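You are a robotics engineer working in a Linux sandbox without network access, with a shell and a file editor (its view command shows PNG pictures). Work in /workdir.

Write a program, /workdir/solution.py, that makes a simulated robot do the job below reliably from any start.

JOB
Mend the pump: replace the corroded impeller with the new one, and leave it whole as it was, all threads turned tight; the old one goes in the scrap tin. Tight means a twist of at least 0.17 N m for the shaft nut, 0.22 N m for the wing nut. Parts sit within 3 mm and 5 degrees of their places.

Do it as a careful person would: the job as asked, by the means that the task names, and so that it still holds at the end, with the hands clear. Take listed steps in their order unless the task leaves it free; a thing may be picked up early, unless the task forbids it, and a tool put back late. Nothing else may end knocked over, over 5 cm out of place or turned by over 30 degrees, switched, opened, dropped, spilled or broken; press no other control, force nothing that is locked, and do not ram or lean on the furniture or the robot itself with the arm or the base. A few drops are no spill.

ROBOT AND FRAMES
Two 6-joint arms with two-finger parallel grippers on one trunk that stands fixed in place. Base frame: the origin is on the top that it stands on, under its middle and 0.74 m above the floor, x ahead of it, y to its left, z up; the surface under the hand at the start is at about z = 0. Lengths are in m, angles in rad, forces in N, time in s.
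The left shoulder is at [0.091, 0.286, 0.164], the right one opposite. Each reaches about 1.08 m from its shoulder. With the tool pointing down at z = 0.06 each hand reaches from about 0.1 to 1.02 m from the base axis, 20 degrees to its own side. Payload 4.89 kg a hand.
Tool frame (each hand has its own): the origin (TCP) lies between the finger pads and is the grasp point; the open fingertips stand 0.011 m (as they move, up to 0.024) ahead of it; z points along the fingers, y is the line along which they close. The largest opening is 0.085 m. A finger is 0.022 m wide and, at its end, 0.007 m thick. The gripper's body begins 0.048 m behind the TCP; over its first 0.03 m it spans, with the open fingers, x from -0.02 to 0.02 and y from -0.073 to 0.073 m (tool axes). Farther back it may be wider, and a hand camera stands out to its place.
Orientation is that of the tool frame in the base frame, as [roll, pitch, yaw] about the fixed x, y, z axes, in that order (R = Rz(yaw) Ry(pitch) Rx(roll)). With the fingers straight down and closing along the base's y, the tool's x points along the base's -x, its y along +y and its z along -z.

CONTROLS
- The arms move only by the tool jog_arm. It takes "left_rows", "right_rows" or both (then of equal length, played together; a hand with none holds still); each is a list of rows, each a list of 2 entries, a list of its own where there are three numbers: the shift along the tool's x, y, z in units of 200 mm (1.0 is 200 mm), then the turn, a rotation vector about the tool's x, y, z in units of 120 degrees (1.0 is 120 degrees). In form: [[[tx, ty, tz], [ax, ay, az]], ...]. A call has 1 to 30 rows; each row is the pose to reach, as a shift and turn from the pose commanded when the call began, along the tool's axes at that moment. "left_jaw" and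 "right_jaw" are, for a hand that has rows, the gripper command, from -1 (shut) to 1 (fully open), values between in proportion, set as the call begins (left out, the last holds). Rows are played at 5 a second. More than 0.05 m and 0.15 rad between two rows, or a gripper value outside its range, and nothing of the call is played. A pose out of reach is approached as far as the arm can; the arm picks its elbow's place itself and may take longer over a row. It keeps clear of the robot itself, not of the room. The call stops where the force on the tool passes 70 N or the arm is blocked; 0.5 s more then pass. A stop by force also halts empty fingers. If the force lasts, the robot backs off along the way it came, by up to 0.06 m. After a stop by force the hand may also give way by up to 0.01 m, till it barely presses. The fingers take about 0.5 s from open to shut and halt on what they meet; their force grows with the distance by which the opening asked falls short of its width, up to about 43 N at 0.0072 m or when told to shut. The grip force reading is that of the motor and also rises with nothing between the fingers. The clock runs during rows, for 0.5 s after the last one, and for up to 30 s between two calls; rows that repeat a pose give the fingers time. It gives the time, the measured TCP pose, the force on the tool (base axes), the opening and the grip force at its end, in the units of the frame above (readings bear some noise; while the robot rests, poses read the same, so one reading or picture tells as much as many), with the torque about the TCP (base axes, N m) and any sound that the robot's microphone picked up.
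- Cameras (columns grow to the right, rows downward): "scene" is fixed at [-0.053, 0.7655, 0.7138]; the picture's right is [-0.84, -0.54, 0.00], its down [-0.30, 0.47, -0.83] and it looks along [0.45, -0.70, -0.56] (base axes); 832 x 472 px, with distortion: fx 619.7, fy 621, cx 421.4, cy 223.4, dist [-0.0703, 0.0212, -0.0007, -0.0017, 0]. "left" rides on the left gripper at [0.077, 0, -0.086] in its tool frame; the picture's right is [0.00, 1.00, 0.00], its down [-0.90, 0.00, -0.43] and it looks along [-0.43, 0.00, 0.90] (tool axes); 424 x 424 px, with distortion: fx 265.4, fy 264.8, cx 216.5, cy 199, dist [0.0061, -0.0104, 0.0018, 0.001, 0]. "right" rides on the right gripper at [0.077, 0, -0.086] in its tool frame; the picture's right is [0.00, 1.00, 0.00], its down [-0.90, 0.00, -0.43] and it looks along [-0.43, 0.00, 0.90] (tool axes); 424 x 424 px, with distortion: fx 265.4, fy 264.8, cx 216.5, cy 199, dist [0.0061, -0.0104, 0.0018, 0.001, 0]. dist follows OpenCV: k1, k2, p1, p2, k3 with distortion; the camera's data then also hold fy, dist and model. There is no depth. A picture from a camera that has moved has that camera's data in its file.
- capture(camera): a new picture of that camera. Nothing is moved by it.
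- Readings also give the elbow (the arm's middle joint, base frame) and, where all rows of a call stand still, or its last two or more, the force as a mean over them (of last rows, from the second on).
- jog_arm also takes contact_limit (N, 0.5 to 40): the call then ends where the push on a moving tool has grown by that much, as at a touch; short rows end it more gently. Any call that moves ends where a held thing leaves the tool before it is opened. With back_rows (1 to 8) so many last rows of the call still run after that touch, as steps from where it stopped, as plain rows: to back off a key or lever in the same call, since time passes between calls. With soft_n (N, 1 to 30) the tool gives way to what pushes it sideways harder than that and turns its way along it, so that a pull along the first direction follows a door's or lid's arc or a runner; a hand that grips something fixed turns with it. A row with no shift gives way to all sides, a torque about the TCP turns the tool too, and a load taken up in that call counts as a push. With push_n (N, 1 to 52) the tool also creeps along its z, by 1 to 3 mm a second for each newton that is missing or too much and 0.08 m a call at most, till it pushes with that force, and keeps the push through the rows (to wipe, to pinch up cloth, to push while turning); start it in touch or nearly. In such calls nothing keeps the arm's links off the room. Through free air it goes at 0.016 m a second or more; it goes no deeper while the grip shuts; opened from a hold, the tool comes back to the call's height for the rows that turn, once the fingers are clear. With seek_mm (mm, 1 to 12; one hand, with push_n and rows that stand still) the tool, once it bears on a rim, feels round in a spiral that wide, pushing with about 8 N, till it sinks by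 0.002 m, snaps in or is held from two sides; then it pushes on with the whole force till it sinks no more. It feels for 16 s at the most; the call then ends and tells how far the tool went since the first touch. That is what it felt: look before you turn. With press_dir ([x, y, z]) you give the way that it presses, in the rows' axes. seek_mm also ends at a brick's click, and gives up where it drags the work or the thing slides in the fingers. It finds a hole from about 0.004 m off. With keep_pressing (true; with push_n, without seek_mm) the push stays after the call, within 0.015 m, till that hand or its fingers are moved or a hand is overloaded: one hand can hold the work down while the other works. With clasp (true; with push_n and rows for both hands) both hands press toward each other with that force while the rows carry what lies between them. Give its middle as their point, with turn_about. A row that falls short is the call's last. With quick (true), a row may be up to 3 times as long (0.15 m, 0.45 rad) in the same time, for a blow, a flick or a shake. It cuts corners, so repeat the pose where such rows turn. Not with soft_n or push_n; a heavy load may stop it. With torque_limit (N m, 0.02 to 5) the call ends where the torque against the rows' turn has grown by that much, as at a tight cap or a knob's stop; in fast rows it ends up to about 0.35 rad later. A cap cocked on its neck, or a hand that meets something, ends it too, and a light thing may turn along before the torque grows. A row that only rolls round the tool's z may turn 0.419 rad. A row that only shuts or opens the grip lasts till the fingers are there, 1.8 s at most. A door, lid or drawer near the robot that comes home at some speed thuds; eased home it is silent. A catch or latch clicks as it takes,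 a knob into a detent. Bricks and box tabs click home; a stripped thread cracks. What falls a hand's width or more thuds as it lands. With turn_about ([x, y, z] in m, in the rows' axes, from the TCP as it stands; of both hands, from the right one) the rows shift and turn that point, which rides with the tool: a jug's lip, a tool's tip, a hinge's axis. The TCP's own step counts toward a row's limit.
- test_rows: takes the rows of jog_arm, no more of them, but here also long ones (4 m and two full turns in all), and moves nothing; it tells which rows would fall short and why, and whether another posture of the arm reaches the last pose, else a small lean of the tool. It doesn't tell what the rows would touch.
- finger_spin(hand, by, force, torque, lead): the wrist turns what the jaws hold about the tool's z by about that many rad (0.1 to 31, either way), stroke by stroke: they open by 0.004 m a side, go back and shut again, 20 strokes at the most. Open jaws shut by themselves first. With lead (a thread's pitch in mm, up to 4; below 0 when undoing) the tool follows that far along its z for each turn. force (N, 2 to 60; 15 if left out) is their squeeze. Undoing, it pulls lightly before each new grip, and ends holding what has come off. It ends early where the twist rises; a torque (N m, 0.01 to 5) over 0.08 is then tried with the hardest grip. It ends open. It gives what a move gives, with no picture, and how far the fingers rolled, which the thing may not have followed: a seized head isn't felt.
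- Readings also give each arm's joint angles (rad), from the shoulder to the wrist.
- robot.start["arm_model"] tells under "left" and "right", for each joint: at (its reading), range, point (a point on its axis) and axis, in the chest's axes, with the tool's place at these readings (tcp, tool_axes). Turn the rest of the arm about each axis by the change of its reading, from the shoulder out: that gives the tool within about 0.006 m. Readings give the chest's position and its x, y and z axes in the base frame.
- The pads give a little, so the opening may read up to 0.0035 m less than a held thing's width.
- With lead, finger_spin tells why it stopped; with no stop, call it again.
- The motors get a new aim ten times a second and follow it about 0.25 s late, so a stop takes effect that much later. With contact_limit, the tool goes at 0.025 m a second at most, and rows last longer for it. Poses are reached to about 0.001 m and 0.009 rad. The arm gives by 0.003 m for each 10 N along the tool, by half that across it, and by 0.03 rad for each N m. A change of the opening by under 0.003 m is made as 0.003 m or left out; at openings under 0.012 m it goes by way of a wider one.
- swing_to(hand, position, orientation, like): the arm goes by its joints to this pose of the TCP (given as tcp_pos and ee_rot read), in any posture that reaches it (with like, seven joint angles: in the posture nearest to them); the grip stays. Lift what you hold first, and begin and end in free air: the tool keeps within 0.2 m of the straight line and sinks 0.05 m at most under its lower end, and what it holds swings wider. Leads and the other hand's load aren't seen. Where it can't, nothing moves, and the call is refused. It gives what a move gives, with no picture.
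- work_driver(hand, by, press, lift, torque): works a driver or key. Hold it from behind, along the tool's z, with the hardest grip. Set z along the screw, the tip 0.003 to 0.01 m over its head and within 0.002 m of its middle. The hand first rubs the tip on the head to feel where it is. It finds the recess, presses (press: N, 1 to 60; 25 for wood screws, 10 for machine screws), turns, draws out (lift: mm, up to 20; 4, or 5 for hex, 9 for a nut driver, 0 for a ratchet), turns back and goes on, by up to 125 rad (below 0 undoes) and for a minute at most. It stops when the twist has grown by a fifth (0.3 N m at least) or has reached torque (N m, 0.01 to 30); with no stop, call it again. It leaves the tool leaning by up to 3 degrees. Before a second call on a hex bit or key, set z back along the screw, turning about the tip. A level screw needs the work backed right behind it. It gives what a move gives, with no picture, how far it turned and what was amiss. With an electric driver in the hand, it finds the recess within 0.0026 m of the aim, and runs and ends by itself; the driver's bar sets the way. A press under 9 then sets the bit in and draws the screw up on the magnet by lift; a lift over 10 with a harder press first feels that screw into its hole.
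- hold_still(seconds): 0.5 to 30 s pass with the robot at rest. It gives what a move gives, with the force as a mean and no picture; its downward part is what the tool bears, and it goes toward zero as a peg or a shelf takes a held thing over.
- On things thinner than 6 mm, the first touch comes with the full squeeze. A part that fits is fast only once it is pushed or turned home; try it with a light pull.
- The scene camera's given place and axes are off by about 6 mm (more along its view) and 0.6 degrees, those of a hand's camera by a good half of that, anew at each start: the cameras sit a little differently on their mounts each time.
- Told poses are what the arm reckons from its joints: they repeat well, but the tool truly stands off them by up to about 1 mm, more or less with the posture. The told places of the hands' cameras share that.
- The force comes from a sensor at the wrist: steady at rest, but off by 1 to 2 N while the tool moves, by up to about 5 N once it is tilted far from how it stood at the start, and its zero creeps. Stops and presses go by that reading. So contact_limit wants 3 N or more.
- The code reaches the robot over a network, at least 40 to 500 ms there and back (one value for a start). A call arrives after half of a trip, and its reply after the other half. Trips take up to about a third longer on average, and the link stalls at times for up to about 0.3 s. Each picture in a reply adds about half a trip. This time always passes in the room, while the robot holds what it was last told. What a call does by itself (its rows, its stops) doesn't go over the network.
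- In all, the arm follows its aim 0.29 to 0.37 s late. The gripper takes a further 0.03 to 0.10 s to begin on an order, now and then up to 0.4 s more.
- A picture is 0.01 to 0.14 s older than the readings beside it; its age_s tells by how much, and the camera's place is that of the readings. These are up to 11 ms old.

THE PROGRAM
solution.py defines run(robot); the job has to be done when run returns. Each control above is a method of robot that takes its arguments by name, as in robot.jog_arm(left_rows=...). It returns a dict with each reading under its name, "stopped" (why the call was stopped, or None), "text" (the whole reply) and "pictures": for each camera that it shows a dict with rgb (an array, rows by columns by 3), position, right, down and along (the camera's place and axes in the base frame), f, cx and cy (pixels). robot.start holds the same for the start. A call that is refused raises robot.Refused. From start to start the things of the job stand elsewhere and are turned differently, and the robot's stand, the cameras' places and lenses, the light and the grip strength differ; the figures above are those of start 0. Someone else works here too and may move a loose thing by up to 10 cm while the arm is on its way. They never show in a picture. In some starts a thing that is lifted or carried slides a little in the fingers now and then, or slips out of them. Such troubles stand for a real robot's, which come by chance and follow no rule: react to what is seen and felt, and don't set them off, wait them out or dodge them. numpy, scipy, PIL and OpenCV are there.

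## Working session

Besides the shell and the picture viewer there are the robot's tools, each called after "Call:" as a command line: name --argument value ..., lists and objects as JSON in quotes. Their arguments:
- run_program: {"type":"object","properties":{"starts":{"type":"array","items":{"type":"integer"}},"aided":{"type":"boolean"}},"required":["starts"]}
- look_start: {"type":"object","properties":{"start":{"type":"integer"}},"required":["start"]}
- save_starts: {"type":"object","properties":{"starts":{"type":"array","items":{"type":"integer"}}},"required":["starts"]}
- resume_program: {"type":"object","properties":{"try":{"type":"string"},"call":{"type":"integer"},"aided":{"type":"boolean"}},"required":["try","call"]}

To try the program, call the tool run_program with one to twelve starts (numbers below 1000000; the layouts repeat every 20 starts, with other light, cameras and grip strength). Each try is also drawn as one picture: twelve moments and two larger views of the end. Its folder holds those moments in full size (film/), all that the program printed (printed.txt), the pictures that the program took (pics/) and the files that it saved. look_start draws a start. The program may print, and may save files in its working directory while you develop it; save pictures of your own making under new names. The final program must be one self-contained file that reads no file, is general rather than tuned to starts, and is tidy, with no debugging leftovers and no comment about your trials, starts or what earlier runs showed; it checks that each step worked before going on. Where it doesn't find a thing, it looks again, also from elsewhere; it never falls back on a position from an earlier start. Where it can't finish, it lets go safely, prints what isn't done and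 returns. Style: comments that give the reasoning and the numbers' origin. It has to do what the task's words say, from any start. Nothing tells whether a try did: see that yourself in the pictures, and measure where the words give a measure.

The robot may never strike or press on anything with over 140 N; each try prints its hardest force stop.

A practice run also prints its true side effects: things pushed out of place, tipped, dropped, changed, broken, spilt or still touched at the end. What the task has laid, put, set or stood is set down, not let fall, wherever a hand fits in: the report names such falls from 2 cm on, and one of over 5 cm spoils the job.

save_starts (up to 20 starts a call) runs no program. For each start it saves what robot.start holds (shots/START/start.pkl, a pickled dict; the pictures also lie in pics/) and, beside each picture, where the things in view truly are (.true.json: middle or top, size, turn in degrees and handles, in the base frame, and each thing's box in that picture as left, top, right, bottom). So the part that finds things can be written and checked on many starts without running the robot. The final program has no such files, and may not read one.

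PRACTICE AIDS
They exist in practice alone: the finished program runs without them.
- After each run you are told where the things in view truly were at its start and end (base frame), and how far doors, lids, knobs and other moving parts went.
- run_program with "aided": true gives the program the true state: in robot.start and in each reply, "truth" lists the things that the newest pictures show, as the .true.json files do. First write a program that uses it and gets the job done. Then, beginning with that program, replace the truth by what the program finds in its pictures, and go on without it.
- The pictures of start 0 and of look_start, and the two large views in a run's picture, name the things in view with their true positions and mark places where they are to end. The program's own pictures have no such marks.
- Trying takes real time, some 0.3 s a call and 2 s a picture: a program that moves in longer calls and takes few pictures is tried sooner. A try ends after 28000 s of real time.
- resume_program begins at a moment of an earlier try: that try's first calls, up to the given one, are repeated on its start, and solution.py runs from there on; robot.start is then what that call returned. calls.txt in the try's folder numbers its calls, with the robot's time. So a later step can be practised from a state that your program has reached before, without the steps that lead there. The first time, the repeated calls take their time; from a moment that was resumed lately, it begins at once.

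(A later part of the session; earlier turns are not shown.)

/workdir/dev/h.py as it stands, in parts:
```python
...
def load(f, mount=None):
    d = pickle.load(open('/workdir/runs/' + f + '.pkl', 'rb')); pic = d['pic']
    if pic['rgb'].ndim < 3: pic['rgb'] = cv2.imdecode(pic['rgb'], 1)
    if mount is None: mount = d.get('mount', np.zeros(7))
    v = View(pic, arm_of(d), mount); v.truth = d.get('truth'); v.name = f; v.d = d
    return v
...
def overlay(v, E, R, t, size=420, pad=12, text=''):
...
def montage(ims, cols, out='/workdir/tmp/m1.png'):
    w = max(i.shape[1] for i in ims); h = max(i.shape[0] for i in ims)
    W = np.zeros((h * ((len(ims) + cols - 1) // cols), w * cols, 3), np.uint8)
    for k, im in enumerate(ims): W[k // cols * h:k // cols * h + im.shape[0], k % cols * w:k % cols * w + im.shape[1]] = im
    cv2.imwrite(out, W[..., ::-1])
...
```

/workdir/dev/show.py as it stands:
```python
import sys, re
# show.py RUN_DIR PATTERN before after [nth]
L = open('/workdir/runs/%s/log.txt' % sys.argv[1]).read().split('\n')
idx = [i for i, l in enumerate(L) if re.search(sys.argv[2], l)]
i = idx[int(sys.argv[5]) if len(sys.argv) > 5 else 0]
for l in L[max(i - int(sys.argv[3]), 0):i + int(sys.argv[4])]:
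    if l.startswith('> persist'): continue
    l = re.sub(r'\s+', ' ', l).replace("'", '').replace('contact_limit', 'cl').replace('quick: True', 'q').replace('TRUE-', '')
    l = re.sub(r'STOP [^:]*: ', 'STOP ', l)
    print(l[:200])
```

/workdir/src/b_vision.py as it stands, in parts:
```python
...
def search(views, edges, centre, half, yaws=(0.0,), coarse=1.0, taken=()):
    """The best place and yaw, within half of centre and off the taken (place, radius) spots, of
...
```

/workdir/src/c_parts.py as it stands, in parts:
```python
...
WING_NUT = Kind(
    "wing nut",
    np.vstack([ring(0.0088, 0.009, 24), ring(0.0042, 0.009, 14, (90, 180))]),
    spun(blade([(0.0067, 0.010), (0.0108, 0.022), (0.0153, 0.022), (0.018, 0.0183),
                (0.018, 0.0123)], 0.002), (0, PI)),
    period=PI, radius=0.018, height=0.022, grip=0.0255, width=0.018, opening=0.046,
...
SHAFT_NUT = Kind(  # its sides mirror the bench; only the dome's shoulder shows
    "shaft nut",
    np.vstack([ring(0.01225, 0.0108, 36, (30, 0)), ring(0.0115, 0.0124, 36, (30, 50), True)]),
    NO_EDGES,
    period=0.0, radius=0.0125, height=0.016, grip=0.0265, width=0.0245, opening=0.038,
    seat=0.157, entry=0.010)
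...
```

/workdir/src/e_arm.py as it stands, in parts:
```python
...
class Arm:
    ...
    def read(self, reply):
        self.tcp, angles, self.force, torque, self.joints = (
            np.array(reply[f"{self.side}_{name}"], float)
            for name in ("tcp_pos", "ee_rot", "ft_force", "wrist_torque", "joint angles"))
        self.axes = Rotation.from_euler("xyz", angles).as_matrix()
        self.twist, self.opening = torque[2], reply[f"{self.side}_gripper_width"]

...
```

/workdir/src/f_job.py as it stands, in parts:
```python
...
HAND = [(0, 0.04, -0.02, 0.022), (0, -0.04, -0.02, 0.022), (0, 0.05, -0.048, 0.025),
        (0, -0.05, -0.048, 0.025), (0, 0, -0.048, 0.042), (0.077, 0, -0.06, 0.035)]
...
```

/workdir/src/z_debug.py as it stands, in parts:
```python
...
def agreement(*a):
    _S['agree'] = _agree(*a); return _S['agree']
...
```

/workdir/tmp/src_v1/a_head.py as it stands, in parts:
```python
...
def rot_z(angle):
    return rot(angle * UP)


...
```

```bash
cd /workdir && python dev/show.py 014_start24 '^!!' 8 34; cat dev/h.py | head -60; cat dev/mont.py
```

```text
SEE shaft nut True pic 459 agree 0.89 [0.3007 0.0107 0. ] 1.570 moved [0.5 0. ] err [-0.3 0.7 0. ] dyaw -29.0 tilt 0
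> grasp <shaft nut [0.3007 0.0107 0. ] 1.570> 1.3087 0.0000
#460 t=1023.1 l r2 {} [0.3006 0.0101 0.0768] y1.311 F [-0.6 -0.1 0.4] Tz -0.01 w 0.0381 g 0.1 
#461 t=1026.1 l r12 {cl: 6} [0.3007 0.01 0.0269] y1.311 F [-0.5 -0.1 0.3] Tz 0.0 w 0.0381 g 0.0 
#462 t=1027.6 l r3 {jaw: -1.0} [0.3007 0.01 0.027 ] y1.311 F [-0.3 0. 0.5] Tz 0.0 w 0.0241 g 41.2 
#463 t=1027.6 capture m-c [-0. -0.7 0.5]
SEE shaft nut True pic 463 agree 0.67 [0.3008 0.0108 0. ] 1.570 moved [0.1 0.2] err [-0.2 0.8 0. ] dyaw -29.0 tilt 0
#464 t=1029.1 l r5 {} [0.3002 0.0102 0.075 ] y1.311 F [-0.9 -0.1 -0.2] Tz -0.02 w 0.0 g 33.3 STOP the held thing left the tool; the comman IN-HAND [ 0.9 3.2 75. ] tilt 0 yaw 138
!! Setback: stopped in row 5 (left hand): the held thing left the tool; the commanded pose is now the measured one
!! Setback: stopped in row 5 (left hand): the held thing left the tool; the commanded pose is now the measured one
> recover <shaft nut [0.3008 0.0108 0. ] 1.570>
#465 t=1030.4 l r3 {jaw: -0.11} [0.3003 0.0101 0.0754] y1.311 F [-0.5 -0.3 0. ] Tz -0.02 w 0.0381 g 0.1 
#466 t=1032.1 l r5 {} [0.2999 0.0106 0.1249] y1.311 F [-0.4 -0.1 -0.3] Tz -0.02 w 0.0381 g 0.0 
> find <shaft nut [0.3004 0.0109 0.048 ] 1.570>
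#467 t=1033.6 l r4 {} [0.3003 0.0101 0.2206] y1.311 F [-0.3 0.2 -0.2] Tz -0.03 w 0.0381 g 0.0 
#468 t=1035.8 l r8 {q, jaw: 1.0} [0.3004 0.0102 0.2198] y-0.758 F [-0.1 -0.3 0.2] Tz -0.02 w 0.0853 g 0.0 
#469 t=1036.9 l r2 {} [0.3007 0.0109 0.2005] y-0.756 F [-0.3 0.1 0.5] Tz 0.0 w 0.0853 g 0.0 
#470 t=1036.9 capture m-c [ 0.3 -0. 0.5]
#471 t=1038.1 l r2 {} [0.3008 0.011 0.2201] y-0.756 F [-0.3 0. -0.1] Tz -0.02 w 0.0853 g 0.0 
#472 t=1040.2 l r7 {q, jaw: 1.0} [0.3009 0.011 0.2199] y0.847 F [-0.6 -0.3 0. ] Tz -0.03 w 0.0853 g 0.0 
#473 t=1041.3 l r2 {} [0.3009 0.0108 0.1999] y0.845 F [-0.7 0. 0.7] Tz 0.01 w 0.0853 g 0.0 
#474 t=1041.3 capture m-c [ 0.5 -0.1 -0.1]
SEE shaft nut True pic 474 agree 0.89 [0.2963 0.0098 0. ] 1.570 moved [-4.1 -1.1] err [-0.7 -0.2 0. ] dyaw -33.0 tilt 0
> put_on <shaft nut [0.2963 0.0098 0. ] 1.570>
> pick_up <shaft nut [0.2963 0.0098 0. ] 1.570>
#475 t=1042.8 l r3 {q, jaw: -0.11} [0.2962 0.0097 0.1998] y1.313 F [-0.1 -0.2 0.7] Tz -0.01 w 0.0381 g 0.0 
#476 t=1044.5 l r5 {} [0.2958 0.0096 0.0768] y1.311 F [-0.3 0. 1.2] Tz -0.01 w 0.0381 g 0.1 
#477 t=1044.5 capture m-c [-0.5 -0.2 0.3]
SEE shaft nut False pic 477 agree 0.07 [0.2963 0.0098 0. ] 1.570 moved [0. 0.] err [-2.7 62.8 0. ] dyaw -38.0 tilt 0
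> find <shaft nut [0.2963 0.0098 0. ] 1.570>
#478 t=1046.3 l r5 {} [0.2963 0.0092 0.2201] y1.311 F [-0.5 -0.3 -0.1] Tz -0.02 w 0.0381 g 0.0 
#479 t=1048.6 l r8 {q, jaw: 1.0} [0.2965 0.0097 0.2199] y-0.767 F [-0.6 -0.2 -0.1] Tz -0.02 w 0.0853 g 0.1 
#480 t=1049.7 l r2 {} [0.2965 0.0096 0.1996] y-0.765 F [-0.3 -0.2 0.6] Tz 0.0 w 0.0853 g 0.0 
#481 t=1049.7 capture m-c [ 0.2 -0.2 -0.4]
#482 t=1050.9 l r2 {} [0.2964 0.0098 0.2199] y-0.765 F [-0.1 -0.1 0. ] Tz -0.03 w 0.0853 g 0.0 
#483 t=1053.0 l r7 {q, jaw: 1.0} [0.2964 0.0098 0.2197] y0.840 F [ 0.2 -0.3 0.3] Tz -0.02 w 0.0853 g 0.1 
#484 t=1054.0 l r2 {} [0.2965 0.0096 0.1996] y0.838 F [-0.1 -0.4 0.7] Tz 0.01 w 0.0853 g 0.1 
#485 t=1054.0 capture m-c [ 0.2 -0.2 -0.4]
SEE shaft nut True pic 485 agree 0.89 [ 0.3004 -0.0834 0. ] 1.570 moved [ 4.1 -93.2] err [ 0.4 -0.4 0. ] dyaw -38.0 tilt 0
#486 t=1056.0 l r5 {q, jaw: -0.11} [ 0.3004 -0.0833 0.2003] y1.835 F [-0.1 0.5 0.4] Tz -0.02 w 0.0381 g 0.1 
#487 t=1057.6 l r5 {} [ 0.3007 -0.0833 0.0763] y1.835 F [-0.4 0.3 1.1] Tz -0.01 w 0.0381 g 0.1 
#488 t=1057.6 capture m-c [ 0.3 0.1 -0.2]
import pickle, glob, sys, time
exec(''.join(open('/workdir/src/' + f).read() for f in ['a_head.py', 'c_parts.py', 'b_vision.py', 'd_bench.py']))
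np.set_printoptions(precision=4, suppress=True, linewidth=200)
from types import SimpleNamespace
def load(f, mount=None):
    d = pickle.load(open('/workdir/runs/' + f + '.pkl', 'rb')); pic = d['pic']
    if pic['rgb'].ndim < 3: pic['rgb'] = cv2.imdecode(pic['rgb'], 1)
    if mount is None: mount = d.get('mount', np.zeros(7))
    v = View(pic, arm_of(d), mount); v.truth = d.get('truth'); v.name = f; v.d = d
    return v
def arm_of(d):
    if 'arm' in d: return SimpleNamespace(**d['arm'])
    st, pic = d['state'], d['pic']; tcp = np.array(st['left_tcp_pos']); R = Rotation.from_euler('xyz', st['left_ee_rot']).as_matrix()
    return SimpleNamespace(tcp=tcp, axes=R, opening=st['left_gripper_width'], eye=(pic['position'] - tcp) @ R, eye_axes=R.T @ np.transpose([pic[k] for k in ('right', 'down', 'along')]))
def overlay(v, E, R, t, size=420, pad=12, text=''):
    i, uv, nrm = v.visible(E, R, t)
    if len(uv) == 0: uv = np.array([[0, 0], [423, 423.]])
    lo = np.maximum(uv.min(0) - pad, 0).astype(int); hi = np.minimum(uv.max(0) + pad, 423).astype(int)
    scale = size / max(hi - lo)
    im = cv2.resize(v.rgb[lo[1]:hi[1], lo[0]:hi[0]], None, fx=scale, fy=scale, interpolation=cv2.INTER_CUBIC)
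    for p in (uv - lo + 0.5) * scale - 0.5: cv2.circle(im, (int(p[0] * 16), int(p[1] * 16)), 20, (255, 0, 0), -1, cv2.LINE_AA, 4)
    cv2.putText(im, v.name[-30:] + ' ' + text, (2, 10), 0, 0.35, (255, 255, 0))
    return im
def montage(ims, cols, out='/workdir/tmp/m1.png'):
    w = max(i.shape[1] for i in ims); h = max(i.shape[0] for i in ims)
    W = np.zeros((h * ((len(ims) + cols - 1) // cols), w * cols, 3), np.uint8)
    for k, im in enumerate(ims): W[k // cols * h:k // cols * h + im.shape[0], k % cols * w:k % cols * w + im.shape[1]] = im
    cv2.imwrite(out, W[..., ::-1])
def truth_of(V, name):
    for v in V[::-1]:
        for t in v.truth or []:
            if t['name'] == name: return t
import sys
from PIL import Image, ImageDraw
out, cols, scale = sys.argv[1], int(sys.argv[2]), float(sys.argv[3])
fs = sys.argv[4:]
ims = []
for f in fs:
    rot = f.endswith('@')
    im = Image.open(f.rstrip('@')).convert('RGB')
    if rot: im = im.rotate(180)
    im = im.resize((int(im.width*scale), int(im.height*scale)), Image.LANCZOS)
    ImageDraw.Draw(im).text((4, 4), '/'.join(f.split('/')[-2:]), fill=(255, 255, 0))
    ims.append(im)
w = max(i.width for i in ims); h = max(i.height for i in ims)
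W = Image.new('RGB', (w*cols, h*((len(ims)+cols-1)//cols)))
for k, im in enumerate(ims): W.paste(im, ((k % cols)*w, (k//cols)*h))
W.save(out)
```

```bash
cd /workdir && python dev/show.py 014_start23 '^!!' 10 12; echo; python dev/show.py 014_start33 '^!!' 10 12; echo; python dev/show.py 014_start35 '^!!.*did not close' 10 8; echo;  python dev/show.py 014_start20 '^!!' 16 8
```

```text
> put_on <new impeller [ 0.137 -0.0229 0. ] -0.467>
> pick_up <new impeller [ 0.137 -0.0229 0. ] -0.467>
#244 t=558.0 l r10 {q, jaw: -0.01} [ 0.1369 -0.023 0.1425] y-3.084 F [-0.4 0.2 0.3] Tz -0.01 w 0.0422 g 0.0 
#245 t=559.3 l r3 {} [ 0.1369 -0.0229 0.0887] y-3.083 F [-0.3 0.5 1.2] Tz 0.01 w 0.0422 g 0.0 
#246 t=559.3 capture m-c [-0.1 0. -0.3]
SEE new impeller True pic 246 agree 0.71 [ 0.1366 -0.0227 0. ] -0.448 moved [-0.4 0.3] err [-0.4 0.3 0. ] dyaw -0.7 tilt 0
> grasp <new impeller [ 0.1366 -0.0227 0. ] -0.448> -3.0663 0.0000
#247 t=560.6 l r2 {} [ 0.1368 -0.023 0.0888] y-3.065 F [-0.5 0.6 0.7] Tz 0.0 w 0.0422 g 0.1 
#248 t=563.7 l r12 {cl: 6} [ 0.1362 -0.0228 0.0386] y-3.065 F [-0.4 0.8 0.5] Tz 0.01 w 0.0422 g 0.0 
#249 t=565.0 l r3 {jaw: -1.0} [ 0.1363 -0.0228 0.0387] y-3.065 F [-0.6 0.9 0.5] Tz 0.01 w 0.0 g 27.2 
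!! Setback: the fingers did not close on the new impeller
!! Setback: the fingers did not close on the new impeller
!! Setback: the fingers did not close on the new impeller
> recover <new impeller [ 0.1366 -0.0227 0. ] -0.448>
#250 t=566.8 l r3 {jaw: -0.01} [ 0.1363 -0.0228 0.0386] y-3.065 F [-0.5 0.8 0.5] Tz 0.01 w 0.0414 g 0.1 
#251 t=568.5 l r5 {} [ 0.1366 -0.0228 0.0894] y-3.065 F [-0.6 0.8 0. ] Tz -0.02 w 0.0414 g 0.0 
> put_on <new impeller [ 0.1366 -0.0227 0. ] -0.448>
> pick_up <new impeller [ 0.1366 -0.0227 0. ] -0.448>
#252 t=569.7 l r2 {q, jaw: -0.01} [ 0.1367 -0.0228 0.0892] y-3.065 F [-0.8 0.6 -0.2] Tz -0.01 w 0.0414 g 0.0 
#253 t=569.7 capture m-c [ 0.1 -0.1 0.2]
SEE new impeller False pic 253 agree 0.05 [ 0.1366 -0.0227 0. ] -0.448 moved [0. 0.] err [-88.4 -3.7 0. ] dyaw -3.7 tilt 0
> find <new impeller [ 0.1366 -0.0227 0. ] -0.448>

> put_on <new impeller [ 0.3291 -0.003 0. ] 0.248>
> pick_up <new impeller [ 0.3291 -0.003 0. ] 0.248>
#244 t=590.2 l r7 {q, jaw: -0.01} [ 0.3291 -0.0041 0.1439] y1.290 F [ 0.1 -0.2 -0.7] Tz 0.0 w 0.042 g 0.1 
#245 t=591.6 l r3 {} [ 0.3295 -0.0033 0.0885] y1.290 F [ 0.3 -0.2 0.5] Tz 0.0 w 0.042 g 0.0 
#246 t=591.6 capture m-c [ 0.4 -0.3 -0.5]
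SEE new impeller True pic 246 agree 0.82 [ 0.329 -0.0031 0. ] 0.252 moved [-0. -0.] err [ 0. -0.1 0. ] dyaw -0.5 tilt 0
> grasp <new impeller [ 0.329 -0.0031 0. ] 0.252> 1.2997 0.0000
#247 t=593.2 l r2 {} [ 0.3296 -0.0033 0.0887] y1.299 F [0.3 0. 0.4] Tz 0.0 w 0.042 g 0.0 
#248 t=596.3 l r11 {cl: 6} [ 0.3291 -0.0033 0.0392] y1.299 F [ 0.2 -0.7 -0.5] Tz -0.01 w 0.042 g 0.0 
#249 t=598.0 l r3 {jaw: -1.0} [ 0.329 -0.0033 0.0392] y1.299 F [ 0.4 -0.4 -0.2] Tz -0.01 w 0.0 g 35.6 
!! Setback: the fingers did not close on the new impeller
!! Setback: the fingers did not close on the new impeller
!! Setback: the fingers did not close on the new impeller
> recover <new impeller [ 0.329 -0.0031 0. ] 0.252>
#250 t=599.6 l r3 {jaw: -0.01} [ 0.329 -0.0033 0.0391] y1.299 F [ 0.3 -0.5 -0.3] Tz -0.01 w 0.0423 g 0.1 
#251 t=601.5 l r5 {} [ 0.329 -0.0034 0.0892] y1.299 F [ 0.2 -0.6 -0.7] Tz -0.02 w 0.0423 g 0.0 
> put_on <new impeller [ 0.329 -0.0031 0. ] 0.252>
> pick_up <new impeller [ 0.329 -0.0031 0. ] 0.252>
#252 t=602.8 l r2 {q, jaw: -0.01} [ 0.329 -0.0035 0.0892] y1.299 F [-0.1 -0.7 -0.8] Tz -0.02 w 0.0423 g 0.0 
#253 t=602.8 capture m-c [-0. -0.4 0.2]
SEE new impeller False pic 253 agree 0.04 [ 0.329 -0.0031 0. ] 0.252 moved [0. 0.] err [-3. 72.9 0. ] dyaw 7.5 tilt 0
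> find <new impeller [ 0.329 -0.0031 0. ] 0.252>

#597 t=1350.7 l r5 {q, jaw: 0.08} [0.2532 0.0355 0.2588] y0.915 F [0.2 0.2 1.2] Tz -0.02 w 0.0461 g 0.1 NUT z 0.163 yaw -128
#598 t=1352.0 l r2 {} [0.253 0.0357 0.238 ] y0.915 F [ 0.5 -0.1 1.1] Tz 0.0 w 0.0461 g 0.0 NUT z 0.163 yaw -128
#599 t=1352.0 capture m-c [-0.2 -0.1 -0.5]
SEE wing nut 3 True pic 599 agree 0.64 [0.2528 0.0352 0.163 ] -2.221 moved [-0.4 -0.7] err [-0.2 -0.8 0. ] dyaw 0.8 tilt 0
> grasp <wing nut 3 [0.2533 0.0358 0.163 ] -2.221> 0.9207
#600 t=1353.5 l r2 {} [0.253 0.0357 0.2381] y0.924 F [ 0. -0.1 0.6] Tz 0.01 w 0.0461 g 0.0 NUT z 0.163 yaw -128
#601 t=1356.6 l r11 {cl: 6} [0.2533 0.0354 0.1886] y0.924 F [-0.2 0.3 0.4] Tz -0.01 w 0.0461 g 0.1 NUT z 0.163 yaw -128
#602 t=1358.2 l r3 {jaw: -1.0} [0.2531 0.0355 0.1889] y0.923 F [-1.1 0.8 1.7] Tz -0.01 w 0.018 g 38.0 NUT z 0.163 yaw -128
#603 t=1358.2 capture m-c [-0.2 -0.3 0.4]
SEE wing nut 3 False pic 603 agree 0.30 [0.2533 0.0358 0.163 ] -2.221 moved [0. 0.] err [ 0.3 -0.2 0. ] dyaw 0.8 tilt 0
!! Setback: the fingers did not close on the wing nut 3
!! Setback: the fingers did not close on the wing nut 3
> recover <wing nut 3 [0.2533 0.0358 0.163 ] -2.221>
#604 t=1360.2 l r3 {jaw: 0.08} [0.2531 0.0356 0.1878] y0.923 F [-0.1 -0.7 0.7] Tz -0.01 w 0.0461 g 0.0 NUT z 0.163 yaw -128
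#605 t=1362.1 l r5 {} [0.2535 0.0356 0.2387] y0.923 F [0.2 0.3 0.1] Tz -0.02 w 0.0461 g 0.1 NUT z 0.163 yaw -128
> tighten <wing nut 3 [0.2533 0.0358 0.163 ] -2.221>
> hover_at_pump <wing nut 3 [0.2533 0.0358 0.163 ] -2.221> 0.9207
#606 t=1363.3 l r2 {} [0.2534 0.0359 0.2584] y0.923 F [-1. 1.3 0.3] Tz -0.02 w 0.0461 g 0.2 NUT z 0.163 yaw -128

#274 t=673.6 l r10 {cl: 4} [0.2906 0.1499 0.1923] y1.767 F [-1.6 2.1 0. ] Tz 0.02 w 0.0248 g 37.0 STOP the force on the tool changed by as much IN-HAND [-0.1 0.6 27.3] tilt 0 yaw -32
#275 t=679.4 l r24 {q} [0.2904 0.1495 0.1914] y-2.723 F [-0.5 0.2 -1.1] Tz 0.02 w 0.0248 g 36.3 IN-HAND [-0.1 -0.7 27.4] tilt 0 yaw -33
#276 t=681.7 l r7 {} [0.2906 0.1496 0.1971] y-2.723 F [-0.1 0.7 -0.8] Tz 0.01 w 0.0248 g 36.9 IN-HAND [ 0.6 -0.4 28.1] tilt 0 yaw -33
= pulled_free True
#277 t=686.1 l r17 {q} [0.2908 0.1496 0.1976] y1.772 F [-0.1 0.3 -0.1] Tz 0.02 w 0.0248 g 36.5 IN-HAND [ 0.3 1.1 27.6] tilt 1 yaw -33
#278 t=687.8 l r4 {} [0.2907 0.1494 0.194 ] y1.772 F [-0.9 0.9 -0.2] Tz 0.0 w 0.0248 g 36.7 IN-HAND [ 0.2 0.9 28. ] tilt 1 yaw -33
#279 t=693.5 l r24 {q} [0.2903 0.1495 0.1915] y-2.726 F [-0.2 0.3 -0.4] Tz 0.03 w 0.0248 g 36.9 IN-HAND [-0.1 -0.7 27.5] tilt 0 yaw -33
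#280 t=696.0 l r7 {} [0.2902 0.1492 0.1972] y-2.725 F [-0.5 0.6 -0.6] Tz 0.02 w 0.0248 g 36.8 IN-HAND [ 0.1 -0.9 28.2] tilt 0 yaw -33
= pulled_free True
#281 t=700.4 l r17 {q} [0.2902 0.1492 0.1977] y1.770 F [-0.1 0. -0.3] Tz 0.01 w 0.0248 g 36.4 IN-HAND [ 0.2 0.3 27.7] tilt 0 yaw -32
#282 t=702.1 l r4 {} [0.2905 0.1494 0.1941] y1.770 F [-0.7 0.9 0.7] Tz 0.02 w 0.0248 g 37.2 IN-HAND [ 0.3 0.6 28.1] tilt 0 yaw -32
#283 t=707.9 l r24 {q} [0.2904 0.1496 0.191 ] y-2.727 F [-1.7 0.7 -0.9] Tz 0.04 w 0.0248 g 36.9 IN-HAND [-0.1 -0.5 28. ] tilt 0 yaw -33
#284 t=710.0 l r6 {} [0.2911 0.1496 0.196 ] y-2.727 F [-0.1 0.7 -1.1] Tz 0.03 w 0.0248 g 36.9 IN-HAND [ 0.1 -0.5 28. ] tilt 0 yaw -33
= pulled_free True
#285 t=714.4 l r17 {q} [0.2912 0.1496 0.198 ] y1.770 F [ 0.1 1. -1. ] Tz -0.02 w 0.0248 g 36.5 IN-HAND [ 0.5 0.4 28. ] tilt 0 yaw -32
#286 t=716.2 l r4 {} [0.2907 0.1496 0.1942] y1.770 F [0. 0.7 0.6] Tz 0.01 w 0.0248 g 36.5 IN-HAND [ 0.6 -0.1 28.2] tilt 0 yaw -33
!! Setback: the shaft nut does not take its thread
!! Setback: the shaft nut does not take its thread
> recover <shaft nut [0.2906 0.1499 0.1919] 1.766>
#287 t=719.5 l r12 {cl: 15} [0.2905 0.1498 0.2435] y1.770 F [ 0.1 0.4 -0.6] Tz 0.01 w 0.0248 g 36.3 IN-HAND [-0.4 0.5 27.5] tilt 0 yaw -33
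> lay_down
= free_spot [0.26 0.01 0. ]
#288 t=721.5 l r5 {} [0.2604 0.0097 0.2428] y1.510 F [ 0.6 0.4 -0.4] Tz -0.01 w 0.0248 g 36.5 IN-HAND [-0.4 0.4 27.8] tilt 0 yaw -32
#289 t=723.7 l r6 {} [0.26 0.01 0.0776] y1.510 F [-0.3 0.1 -0.2] Tz 0.02 w 0.0248 g 37.0 IN-HAND [ 0.1 0.1 27.6] tilt 0 yaw -32
```

```bash
cd /workdir && cat dev/slides.py; cat > dev/events.py <<'EOF'
import re, glob, sys, numpy as np
for run in sys.argv[1:]:
  for f in sorted(glob.glob('/workdir/runs/%s_start*/log.txt' % run)):
    st = f.split('/')[-2]; prev = None; name = ''; carries = 0; out = []
    for l in open(f):
        m = re.match(r'> (\w+) <(.*?) \[', l)
        if m: name = m[2]; op = m[1]
        m = re.search(r'^#(\d+) t=(\S+).*?\} \[(.*?)\].*TRUE-IN-HAND \[(.*?)\] tilt (\S+) yaw (\S+)', l)
        if m:
            h = np.array(m[4].split(), float); cur = (h, float(m[5]) if m[5] != 'None' else 0, float(m[6]), float(m[2]))
            if prev is None: carries += 1; t0 = cur[3]
            elif (np.abs(h - prev[0]).max() > 1.9 or abs(cur[1] - prev[1]) > 3 or abs((cur[2] - prev[2] + 180) % 360 - 180) > 4):
                out.append('#%s %s/%s +%.0fs z%s d%s tilt %.0f>%.0f dyaw %.0f%s' % (m[1], name, op, cur[3] - t0, m[3].split()[2], np.round(h - prev[0], 1), prev[1], cur[1], (cur[2] - prev[2] + 180) % 360 - 180, ' STOP' if 'STOP' in l else ''))
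            prev = cur
        elif re.match(r'#\d+ t=\S+ l ', l): prev = None
        m = re.match(r'SEE (.*?) False.*agree (\S+).*err \[(.*?)\] dyaw (\S+) tilt (\S+)', l)
        if m: out.append('   unseen %s %s err [%s] dyaw %s tilt %s' % m.groups())
    print(st, carries, 'carries'); print('\n'.join('     ' + o for o in out[:12]))
EOF
python dev/events.py 014
```

```text
import re, glob, sys, numpy as np
for f in sorted(glob.glob('/workdir/runs/%s_start*/log.txt' % sys.argv[1])):
    prev = None; name = ''; out = []
    for l in open(f):
        m = re.search(r'> (\w+) <(.*?) \[', l)
        if m: name = m[2]; op = m[1]
        m = re.search(r'#(\d+) .*\} \[(.*?)\] y.* w (\S+) .*TRUE-IN-HAND \[(.*?)\] tilt (\S+) yaw (\S+)', l)
        if m:
            cur = (np.array(m[4].split(), float), float(m[5]), float(m[6]), float(m[3]))
            if prev and (np.abs(cur[0] - prev[0]).max() > 2.0 or abs(cur[1] - prev[1]) > 1.5 or abs((cur[2] - prev[2] + 180) % 360 - 180) > 2.5 or abs(cur[3] - prev[3]) > 0.0006) and "'jaw'" not in l:
                out.append('  #%s %s %s z%s d%s tilt %g>%g dyaw %g w %g>%g' % (m[1], op, name, m[2].split()[2], np.round(cur[0] - prev[0], 1), prev[1], cur[1], (cur[2] - prev[2] + 180) % 360 - 180, prev[3], cur[3]))
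            prev = cur if "'jaw'" not in l else None
        elif re.search(r'#\d+ .* l r', l): prev = None
    print(f.split('/')[-2][9:]); print('\n'.join(out))
014_start20 15 carries

014_start21 12 carries
        unseen shaft nut 0.08 err [ 42.  -31.5   0. ] dyaw 32.8 tilt 0
014_start23 18 carries
        unseen new impeller 0.05 err [-88.4  -3.7   0. ] dyaw -3.7 tilt 0
        unseen shaft nut 0.35 err [0.1 0.4 0.2] dyaw 32.5 tilt 0
014_start24 20 carries
     #234 corroded impeller/scrap +5s z0.1433 d[0.2 0.2 1.4] tilt 0>0 dyaw 5
        unseen shaft nut 0.07 err [-2.7 62.8  0. ] dyaw -38.0 tilt 0
     #611 wing nut 1/insert +2s z0.2458 d[ 0.   0.  -0.5] tilt 0>0 dyaw 7
014_start26 14 carries
        unseen wing nut 3 0.04 err [ 55.4 -28.1   0. ] dyaw -0.7 tilt 0
014_start28 20 carries

014_start31 10 carries
        unseen diffuser plate 0.02 err [ 30.5 -44.2   0. ] dyaw 0.0 tilt 0
014_start33 14 carries
        unseen new impeller 0.04 err [-3.  72.9  0. ] dyaw 7.5 tilt 0
014_start34 16 carries

014_start35 17 carries
        unseen wing nut 3 0.30 err [ 0.3 -0.2  0. ] dyaw 0.8 tilt 0
014_start37 17 carries
     #282 shaft nut/insert +27s z0.1896 d[ 2.5 -0.2  0.2] tilt 0>0 dyaw -13
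014_start39 8 carries
        unseen new impeller 0.10 err [40.  51.5  0. ] dyaw -0.4 tilt 0
     #260 new impeller/insert +2s z0.2503 d[  7.6 -69.7 210.4] tilt 0>27 dyaw 6 STOP
        unseen new impeller 0.32 err [ 3.6 69.7  5. ] dyaw -7.4 tilt 27
        unseen new impeller 0.25 err [ 3.6 69.7  5. ] dyaw -7.4 tilt 27
        unseen new impeller 0.29 err [216. 234.   5.] dyaw -7.4 tilt 27
```

```bash
cd /workdir && for s in 28 34 35 37 23; do python dev/show.py 014_start$s '^!!.*slid' 12 1 | grep -v "^>" | cut -c1-170 | tail -9; echo; done; python dev/slides.py 013 | grep -v "^[0-9]*$" | head -20
```

```text
#604 t=1402.8 capture m-c [ 0.1 -1.1 -1. ]
SEE wing nut 2 True pic 604 agree 0.56 [0.5206 0.3287 0. ] 0.493 moved [ 0.6 -0.8] err [ 0.6 -0.3 0. ] dyaw 0.2 tilt 1
#605 t=1404.9 l r5 {} [0.5204 0.3284 0.075 ] y0.505 F [0.2 0.2 0.1] Tz -0.01 w 0.0181 g 40.3 IN-HAND [-0.8 0.3 24. ] tilt 1 yaw -1
#606 t=1406.9 l r6 {} [0.5205 0.3295 0.2445] y0.505 F [0.2 0.2 0.2] Tz 0.01 w 0.0181 g 39.9 IN-HAND [-0.7 0.2 24.5] tilt 1 yaw -1
#607 t=1409.9 l r11 {} [0.2534 0.1637 0.2451] y1.072 F [0.7 0. 0.2] Tz 0.01 w 0.0181 g 39.5 IN-HAND [-1.5 0.1 24.1] tilt 1 yaw -0
#608 t=1411.1 l r2 {} [0.2539 0.1635 0.225 ] y1.072 F [-0.2 0.2 0.9] Tz 0.02 w 0.0181 g 39.6 IN-HAND [-1.4 0.6 25. ] tilt 1 yaw -0
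#609 t=1411.1 capture m-c [0.8 0.1 0.5]
SEE wing nut 2 True pic 609 agree 0.49 [0.2512 0.1596 0.2005] 2.167 moved [-3. -4.3] err [-2.8 -5.4 0.5] dyaw -26.8 tilt 1
!! Setback: the wing nut 2 has slid in the fingers

#449 t=1025.0 capture m-c [-0.1 -0. 0.5]
SEE wing nut 3 True pic 449 agree 0.65 [0.4797 0.2802 0. ] 1.385 moved [-0. 0.] err [-0.3 0.2 0. ] dyaw 0.3 tilt 0
#450 t=1027.1 l r5 {} [0.4796 0.2801 0.0753] y-1.760 F [ 0.7 0.5 -1.2] Tz -0.02 w 0.018 g 36.0 IN-HAND [-0. 0.5 26.3] tilt 0 yaw 180
#451 t=1029.1 l r6 {} [0.4799 0.2799 0.2466] y-1.760 F [ 0.4 0.6 -0.9] Tz -0.03 w 0.018 g 36.2 IN-HAND [ 0.1 0.2 25.6] tilt 0 yaw 180
#452 t=1033.9 l r20 {} [0.3036 0.0355 0.2456] y0.864 F [ 1. 0.6 -0.3] Tz -0.04 w 0.018 g 35.8 IN-HAND [ 0.2 -0.6 25.6] tilt 0 yaw -179
#453 t=1035.1 l r2 {} [0.3029 0.0357 0.2259] y0.863 F [ 0.5 0.4 -0.2] Tz -0.02 w 0.018 g 35.6 IN-HAND [-0.2 0.2 25.9] tilt 0 yaw -179
#454 t=1035.1 capture m-c [-0.2 -0.3 -0.1]
SEE wing nut 3 True pic 454 agree 0.38 [0.2995 0.0323 0.1999] -2.311 moved [-3.4 -3.4] err [-3.5 -3.7 -0.1] dyaw -2.4 tilt 0
!! Setback: the wing nut 3 has slid in the fingers

#361 t=822.2 capture m-c [ 0.3 -0.1 0.1]
SEE wing nut 1 True pic 361 agree 0.65 [0.5304 0.1098 0. ] 1.107 moved [ 0.3 -0.3] err [ 0.4 -0.2 0. ] dyaw 0.4 tilt 0
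#362 t=824.4 l r5 {} [0.5301 0.1102 0.0755] y-2.037 F [ 0.1 0.3 -0.4] Tz -0.01 w 0.018 g 38.1 IN-HAND [-0.1 -0.1 25.5] tilt 0 yaw 180
#363 t=826.4 l r6 {} [0.5299 0.1101 0.246 ] y-2.037 F [-0.3 0.8 -0.2] Tz -0.02 w 0.018 g 37.3 IN-HAND [-0.4 -0.8 25. ] tilt 0 yaw 180
#364 t=832.1 l r24 {} [0.3645 0.1007 0.2455] y1.060 F [ 0.5 -1.4 -0.1] Tz -0.01 w 0.018 g 37.9 IN-HAND [-0.6 -0.2 25.5] tilt 0 yaw -180
#365 t=833.4 l r2 {} [0.3646 0.1007 0.2258] y1.067 F [ 0.1 0.2 -0.7] Tz -0.01 w 0.018 g 37.8 IN-HAND [-0.5 -0.2 25.8] tilt 0 yaw 180
#366 t=833.4 capture m-c [0.3 0.9 0.2]
SEE wing nut 1 True pic 366 agree 0.38 [0.3619 0.0967 0.2002] -3.507 moved [-2.8 -4. ] err [-3.1 -4.3 0.2] dyaw 8.1 tilt 0
!! Setback: the wing nut 1 has slid in the fingers

#450 t=1014.4 capture m-c [ 0.6 -0.6 0.3]
SEE wing nut 3 True pic 450 agree 0.57 [0.62 0.2405 0. ] -0.982 moved [0.1 0.1] err [-0. 0.5 0. ] dyaw -0.3 tilt 0
#451 t=1016.2 l r5 {} [0.6201 0.2398 0.0759] y-0.986 F [-0.1 1.3 0.1] Tz 0.02 w 0.018 g 43.4 IN-HAND [ 0.2 0.1 25.9] tilt 0 yaw 0
#452 t=1018.6 l r8 {} [0.6193 0.2396 0.3463] y-0.986 F [-0.4 0.8 -0.5] Tz 0.01 w 0.018 g 44.0 IN-HAND [ 0.4 0.1 25.3] tilt 0 yaw 0
#453 t=1022.3 l r15 {} [0.2534 0.0856 0.3445] y0.873 F [ 0.3 0.7 -0.1] Tz 0.02 w 0.018 g 43.7 IN-HAND [ 0.7 -0.1 25.5] tilt 0 yaw 0
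#454 t=1024.1 l r5 {} [0.2531 0.0856 0.225 ] y0.871 F [-0.4 0.7 0.3] Tz 0.04 w 0.018 g 44.0 IN-HAND [ 0.5 -0.4 26. ] tilt 0 yaw 0
#455 t=1024.1 capture m-c [-0.5 -0.8 -0.8]
SEE wing nut 3 True pic 455 agree 0.44 [0.2494 0.0814 0.1992] 0.870 moved [-3.2 -3.7] err [-3.6 -3.6 0.2] dyaw -0.1 tilt 0
!! Setback: the wing nut 3 has slid in the fingers

#282 t=614.1 capture m-c [ 0.5 0.1 -0.5]
SEE shaft nut True pic 282 agree 0.69 [0.4901 0.34 0. ] 1.250 moved [ 0.4 -0.1] err [ 0.1 -0. 0. ] dyaw 31.6 tilt 0
#283 t=616.0 l r5 {} [0.4896 0.3401 0.0765] y-1.894 F [-0.5 0.9 -0.4] Tz -0.01 w 0.0248 g 36.3 IN-HAND [ 0.1 0.4 26.5] tilt 0 yaw 148
#284 t=617.9 l r6 {} [0.4896 0.3399 0.2379] y-1.894 F [-0.5 0.7 0.2] Tz -0.01 w 0.0248 g 35.8 IN-HAND [ 0.3 0.3 25.9] tilt 0 yaw 148
#285 t=624.2 l r28 {} [0.2906 0.1496 0.2377] y1.770 F [0. 0.9 0.5] Tz 0.01 w 0.0248 g 35.9 IN-HAND [ 0.7 -0.4 25.7] tilt 0 yaw 149
#286 t=625.4 l r2 {} [0.2898 0.1494 0.2178] y1.768 F [-0.1 0.7 0.5] Tz 0.01 w 0.0248 g 35.6 IN-HAND [ 0.4 -0.1 26.8] tilt 0 yaw 149
#287 t=625.4 capture m-c [-0.4 -0.4 -0.2]
SEE shaft nut True pic 287 agree 0.39 [0.2917 0.1438 0.1918] -1.372 moved [ 1.9 -5.8] err [ 1.7 -5.2 0.8] dyaw 31.4 tilt 0
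!! Setback: the shaft nut has slid in the fingers

  #124 grasp wing nut 2 z0.0754 d[ 0.9  0.1 -2.6] tilt 0>0 dyaw 0 w 0.0172>0.0172
  #501 insert wing nut 1 z0.2452 d[-0.5 -1.  -0.6] tilt 1>0 dyaw -11 w 0.018>0.0176
  #388 insert wing nut 3 z0.1971 d[-0.5 -0.5 -0.3] tilt 2>0 dyaw -1 w 0.018>0.018
  #259 insert new impeller z0.2514 d[-0.2 -2.1  0.6] tilt 0>0 dyaw 1 w 0.0256>0.0256
  #281 insert shaft nut z0.19 d[-1.7 -0.3  0.2] tilt 0>0 dyaw -3 w 0.0248>0.0244
  #156 grasp wing nut 3 z0.2808 d[ 44.3 -36.7 255.7] tilt 0>0 dyaw 56 w 0.018>0
  #109 grasp wing nut 2 z0.2606 d[ 0.9  0.7 -0.1] tilt 0>0 dyaw -8 w 0.018>0.0177
```

```bash
cd /workdir && cat > dev/t30.py <<'EOF'
exec(open('/workdir/dev/h.py').read())
ims = []
for f, kind, pl, yaw in [('014_start28/609', WING_NUT, (0.2512, 0.1596, 0.2005), 2.167), ('014_start34/454', WING_NUT, (0.2995, 0.0323, 0.1999), -2.311), ('014_start37/455', WING_NUT, (0.2494, 0.0814, 0.1992), 0.87), ('014_start23/287', SHAFT_NUT, (0.2917, 0.1438, 0.1918), 0)]:
    v = load(f); R, t = v.tool @ v.d['hold'][0], v.tcp + v.tool @ v.d['hold'][1]
    ims.append(overlay(v, kind.edges, rot_z(yaw), np.array(pl), pad=40, text='%.2f' % agreement([v], kind.edges, rot_z(yaw), np.array(pl))))
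    ims.append(overlay(v, kind.edges, R, t, pad=40, text='%.2f' % agreement([v], kind.edges, R, t)))
montage(ims, 4)
EOF
python dev/t30.py
```

```text
(no output)
```

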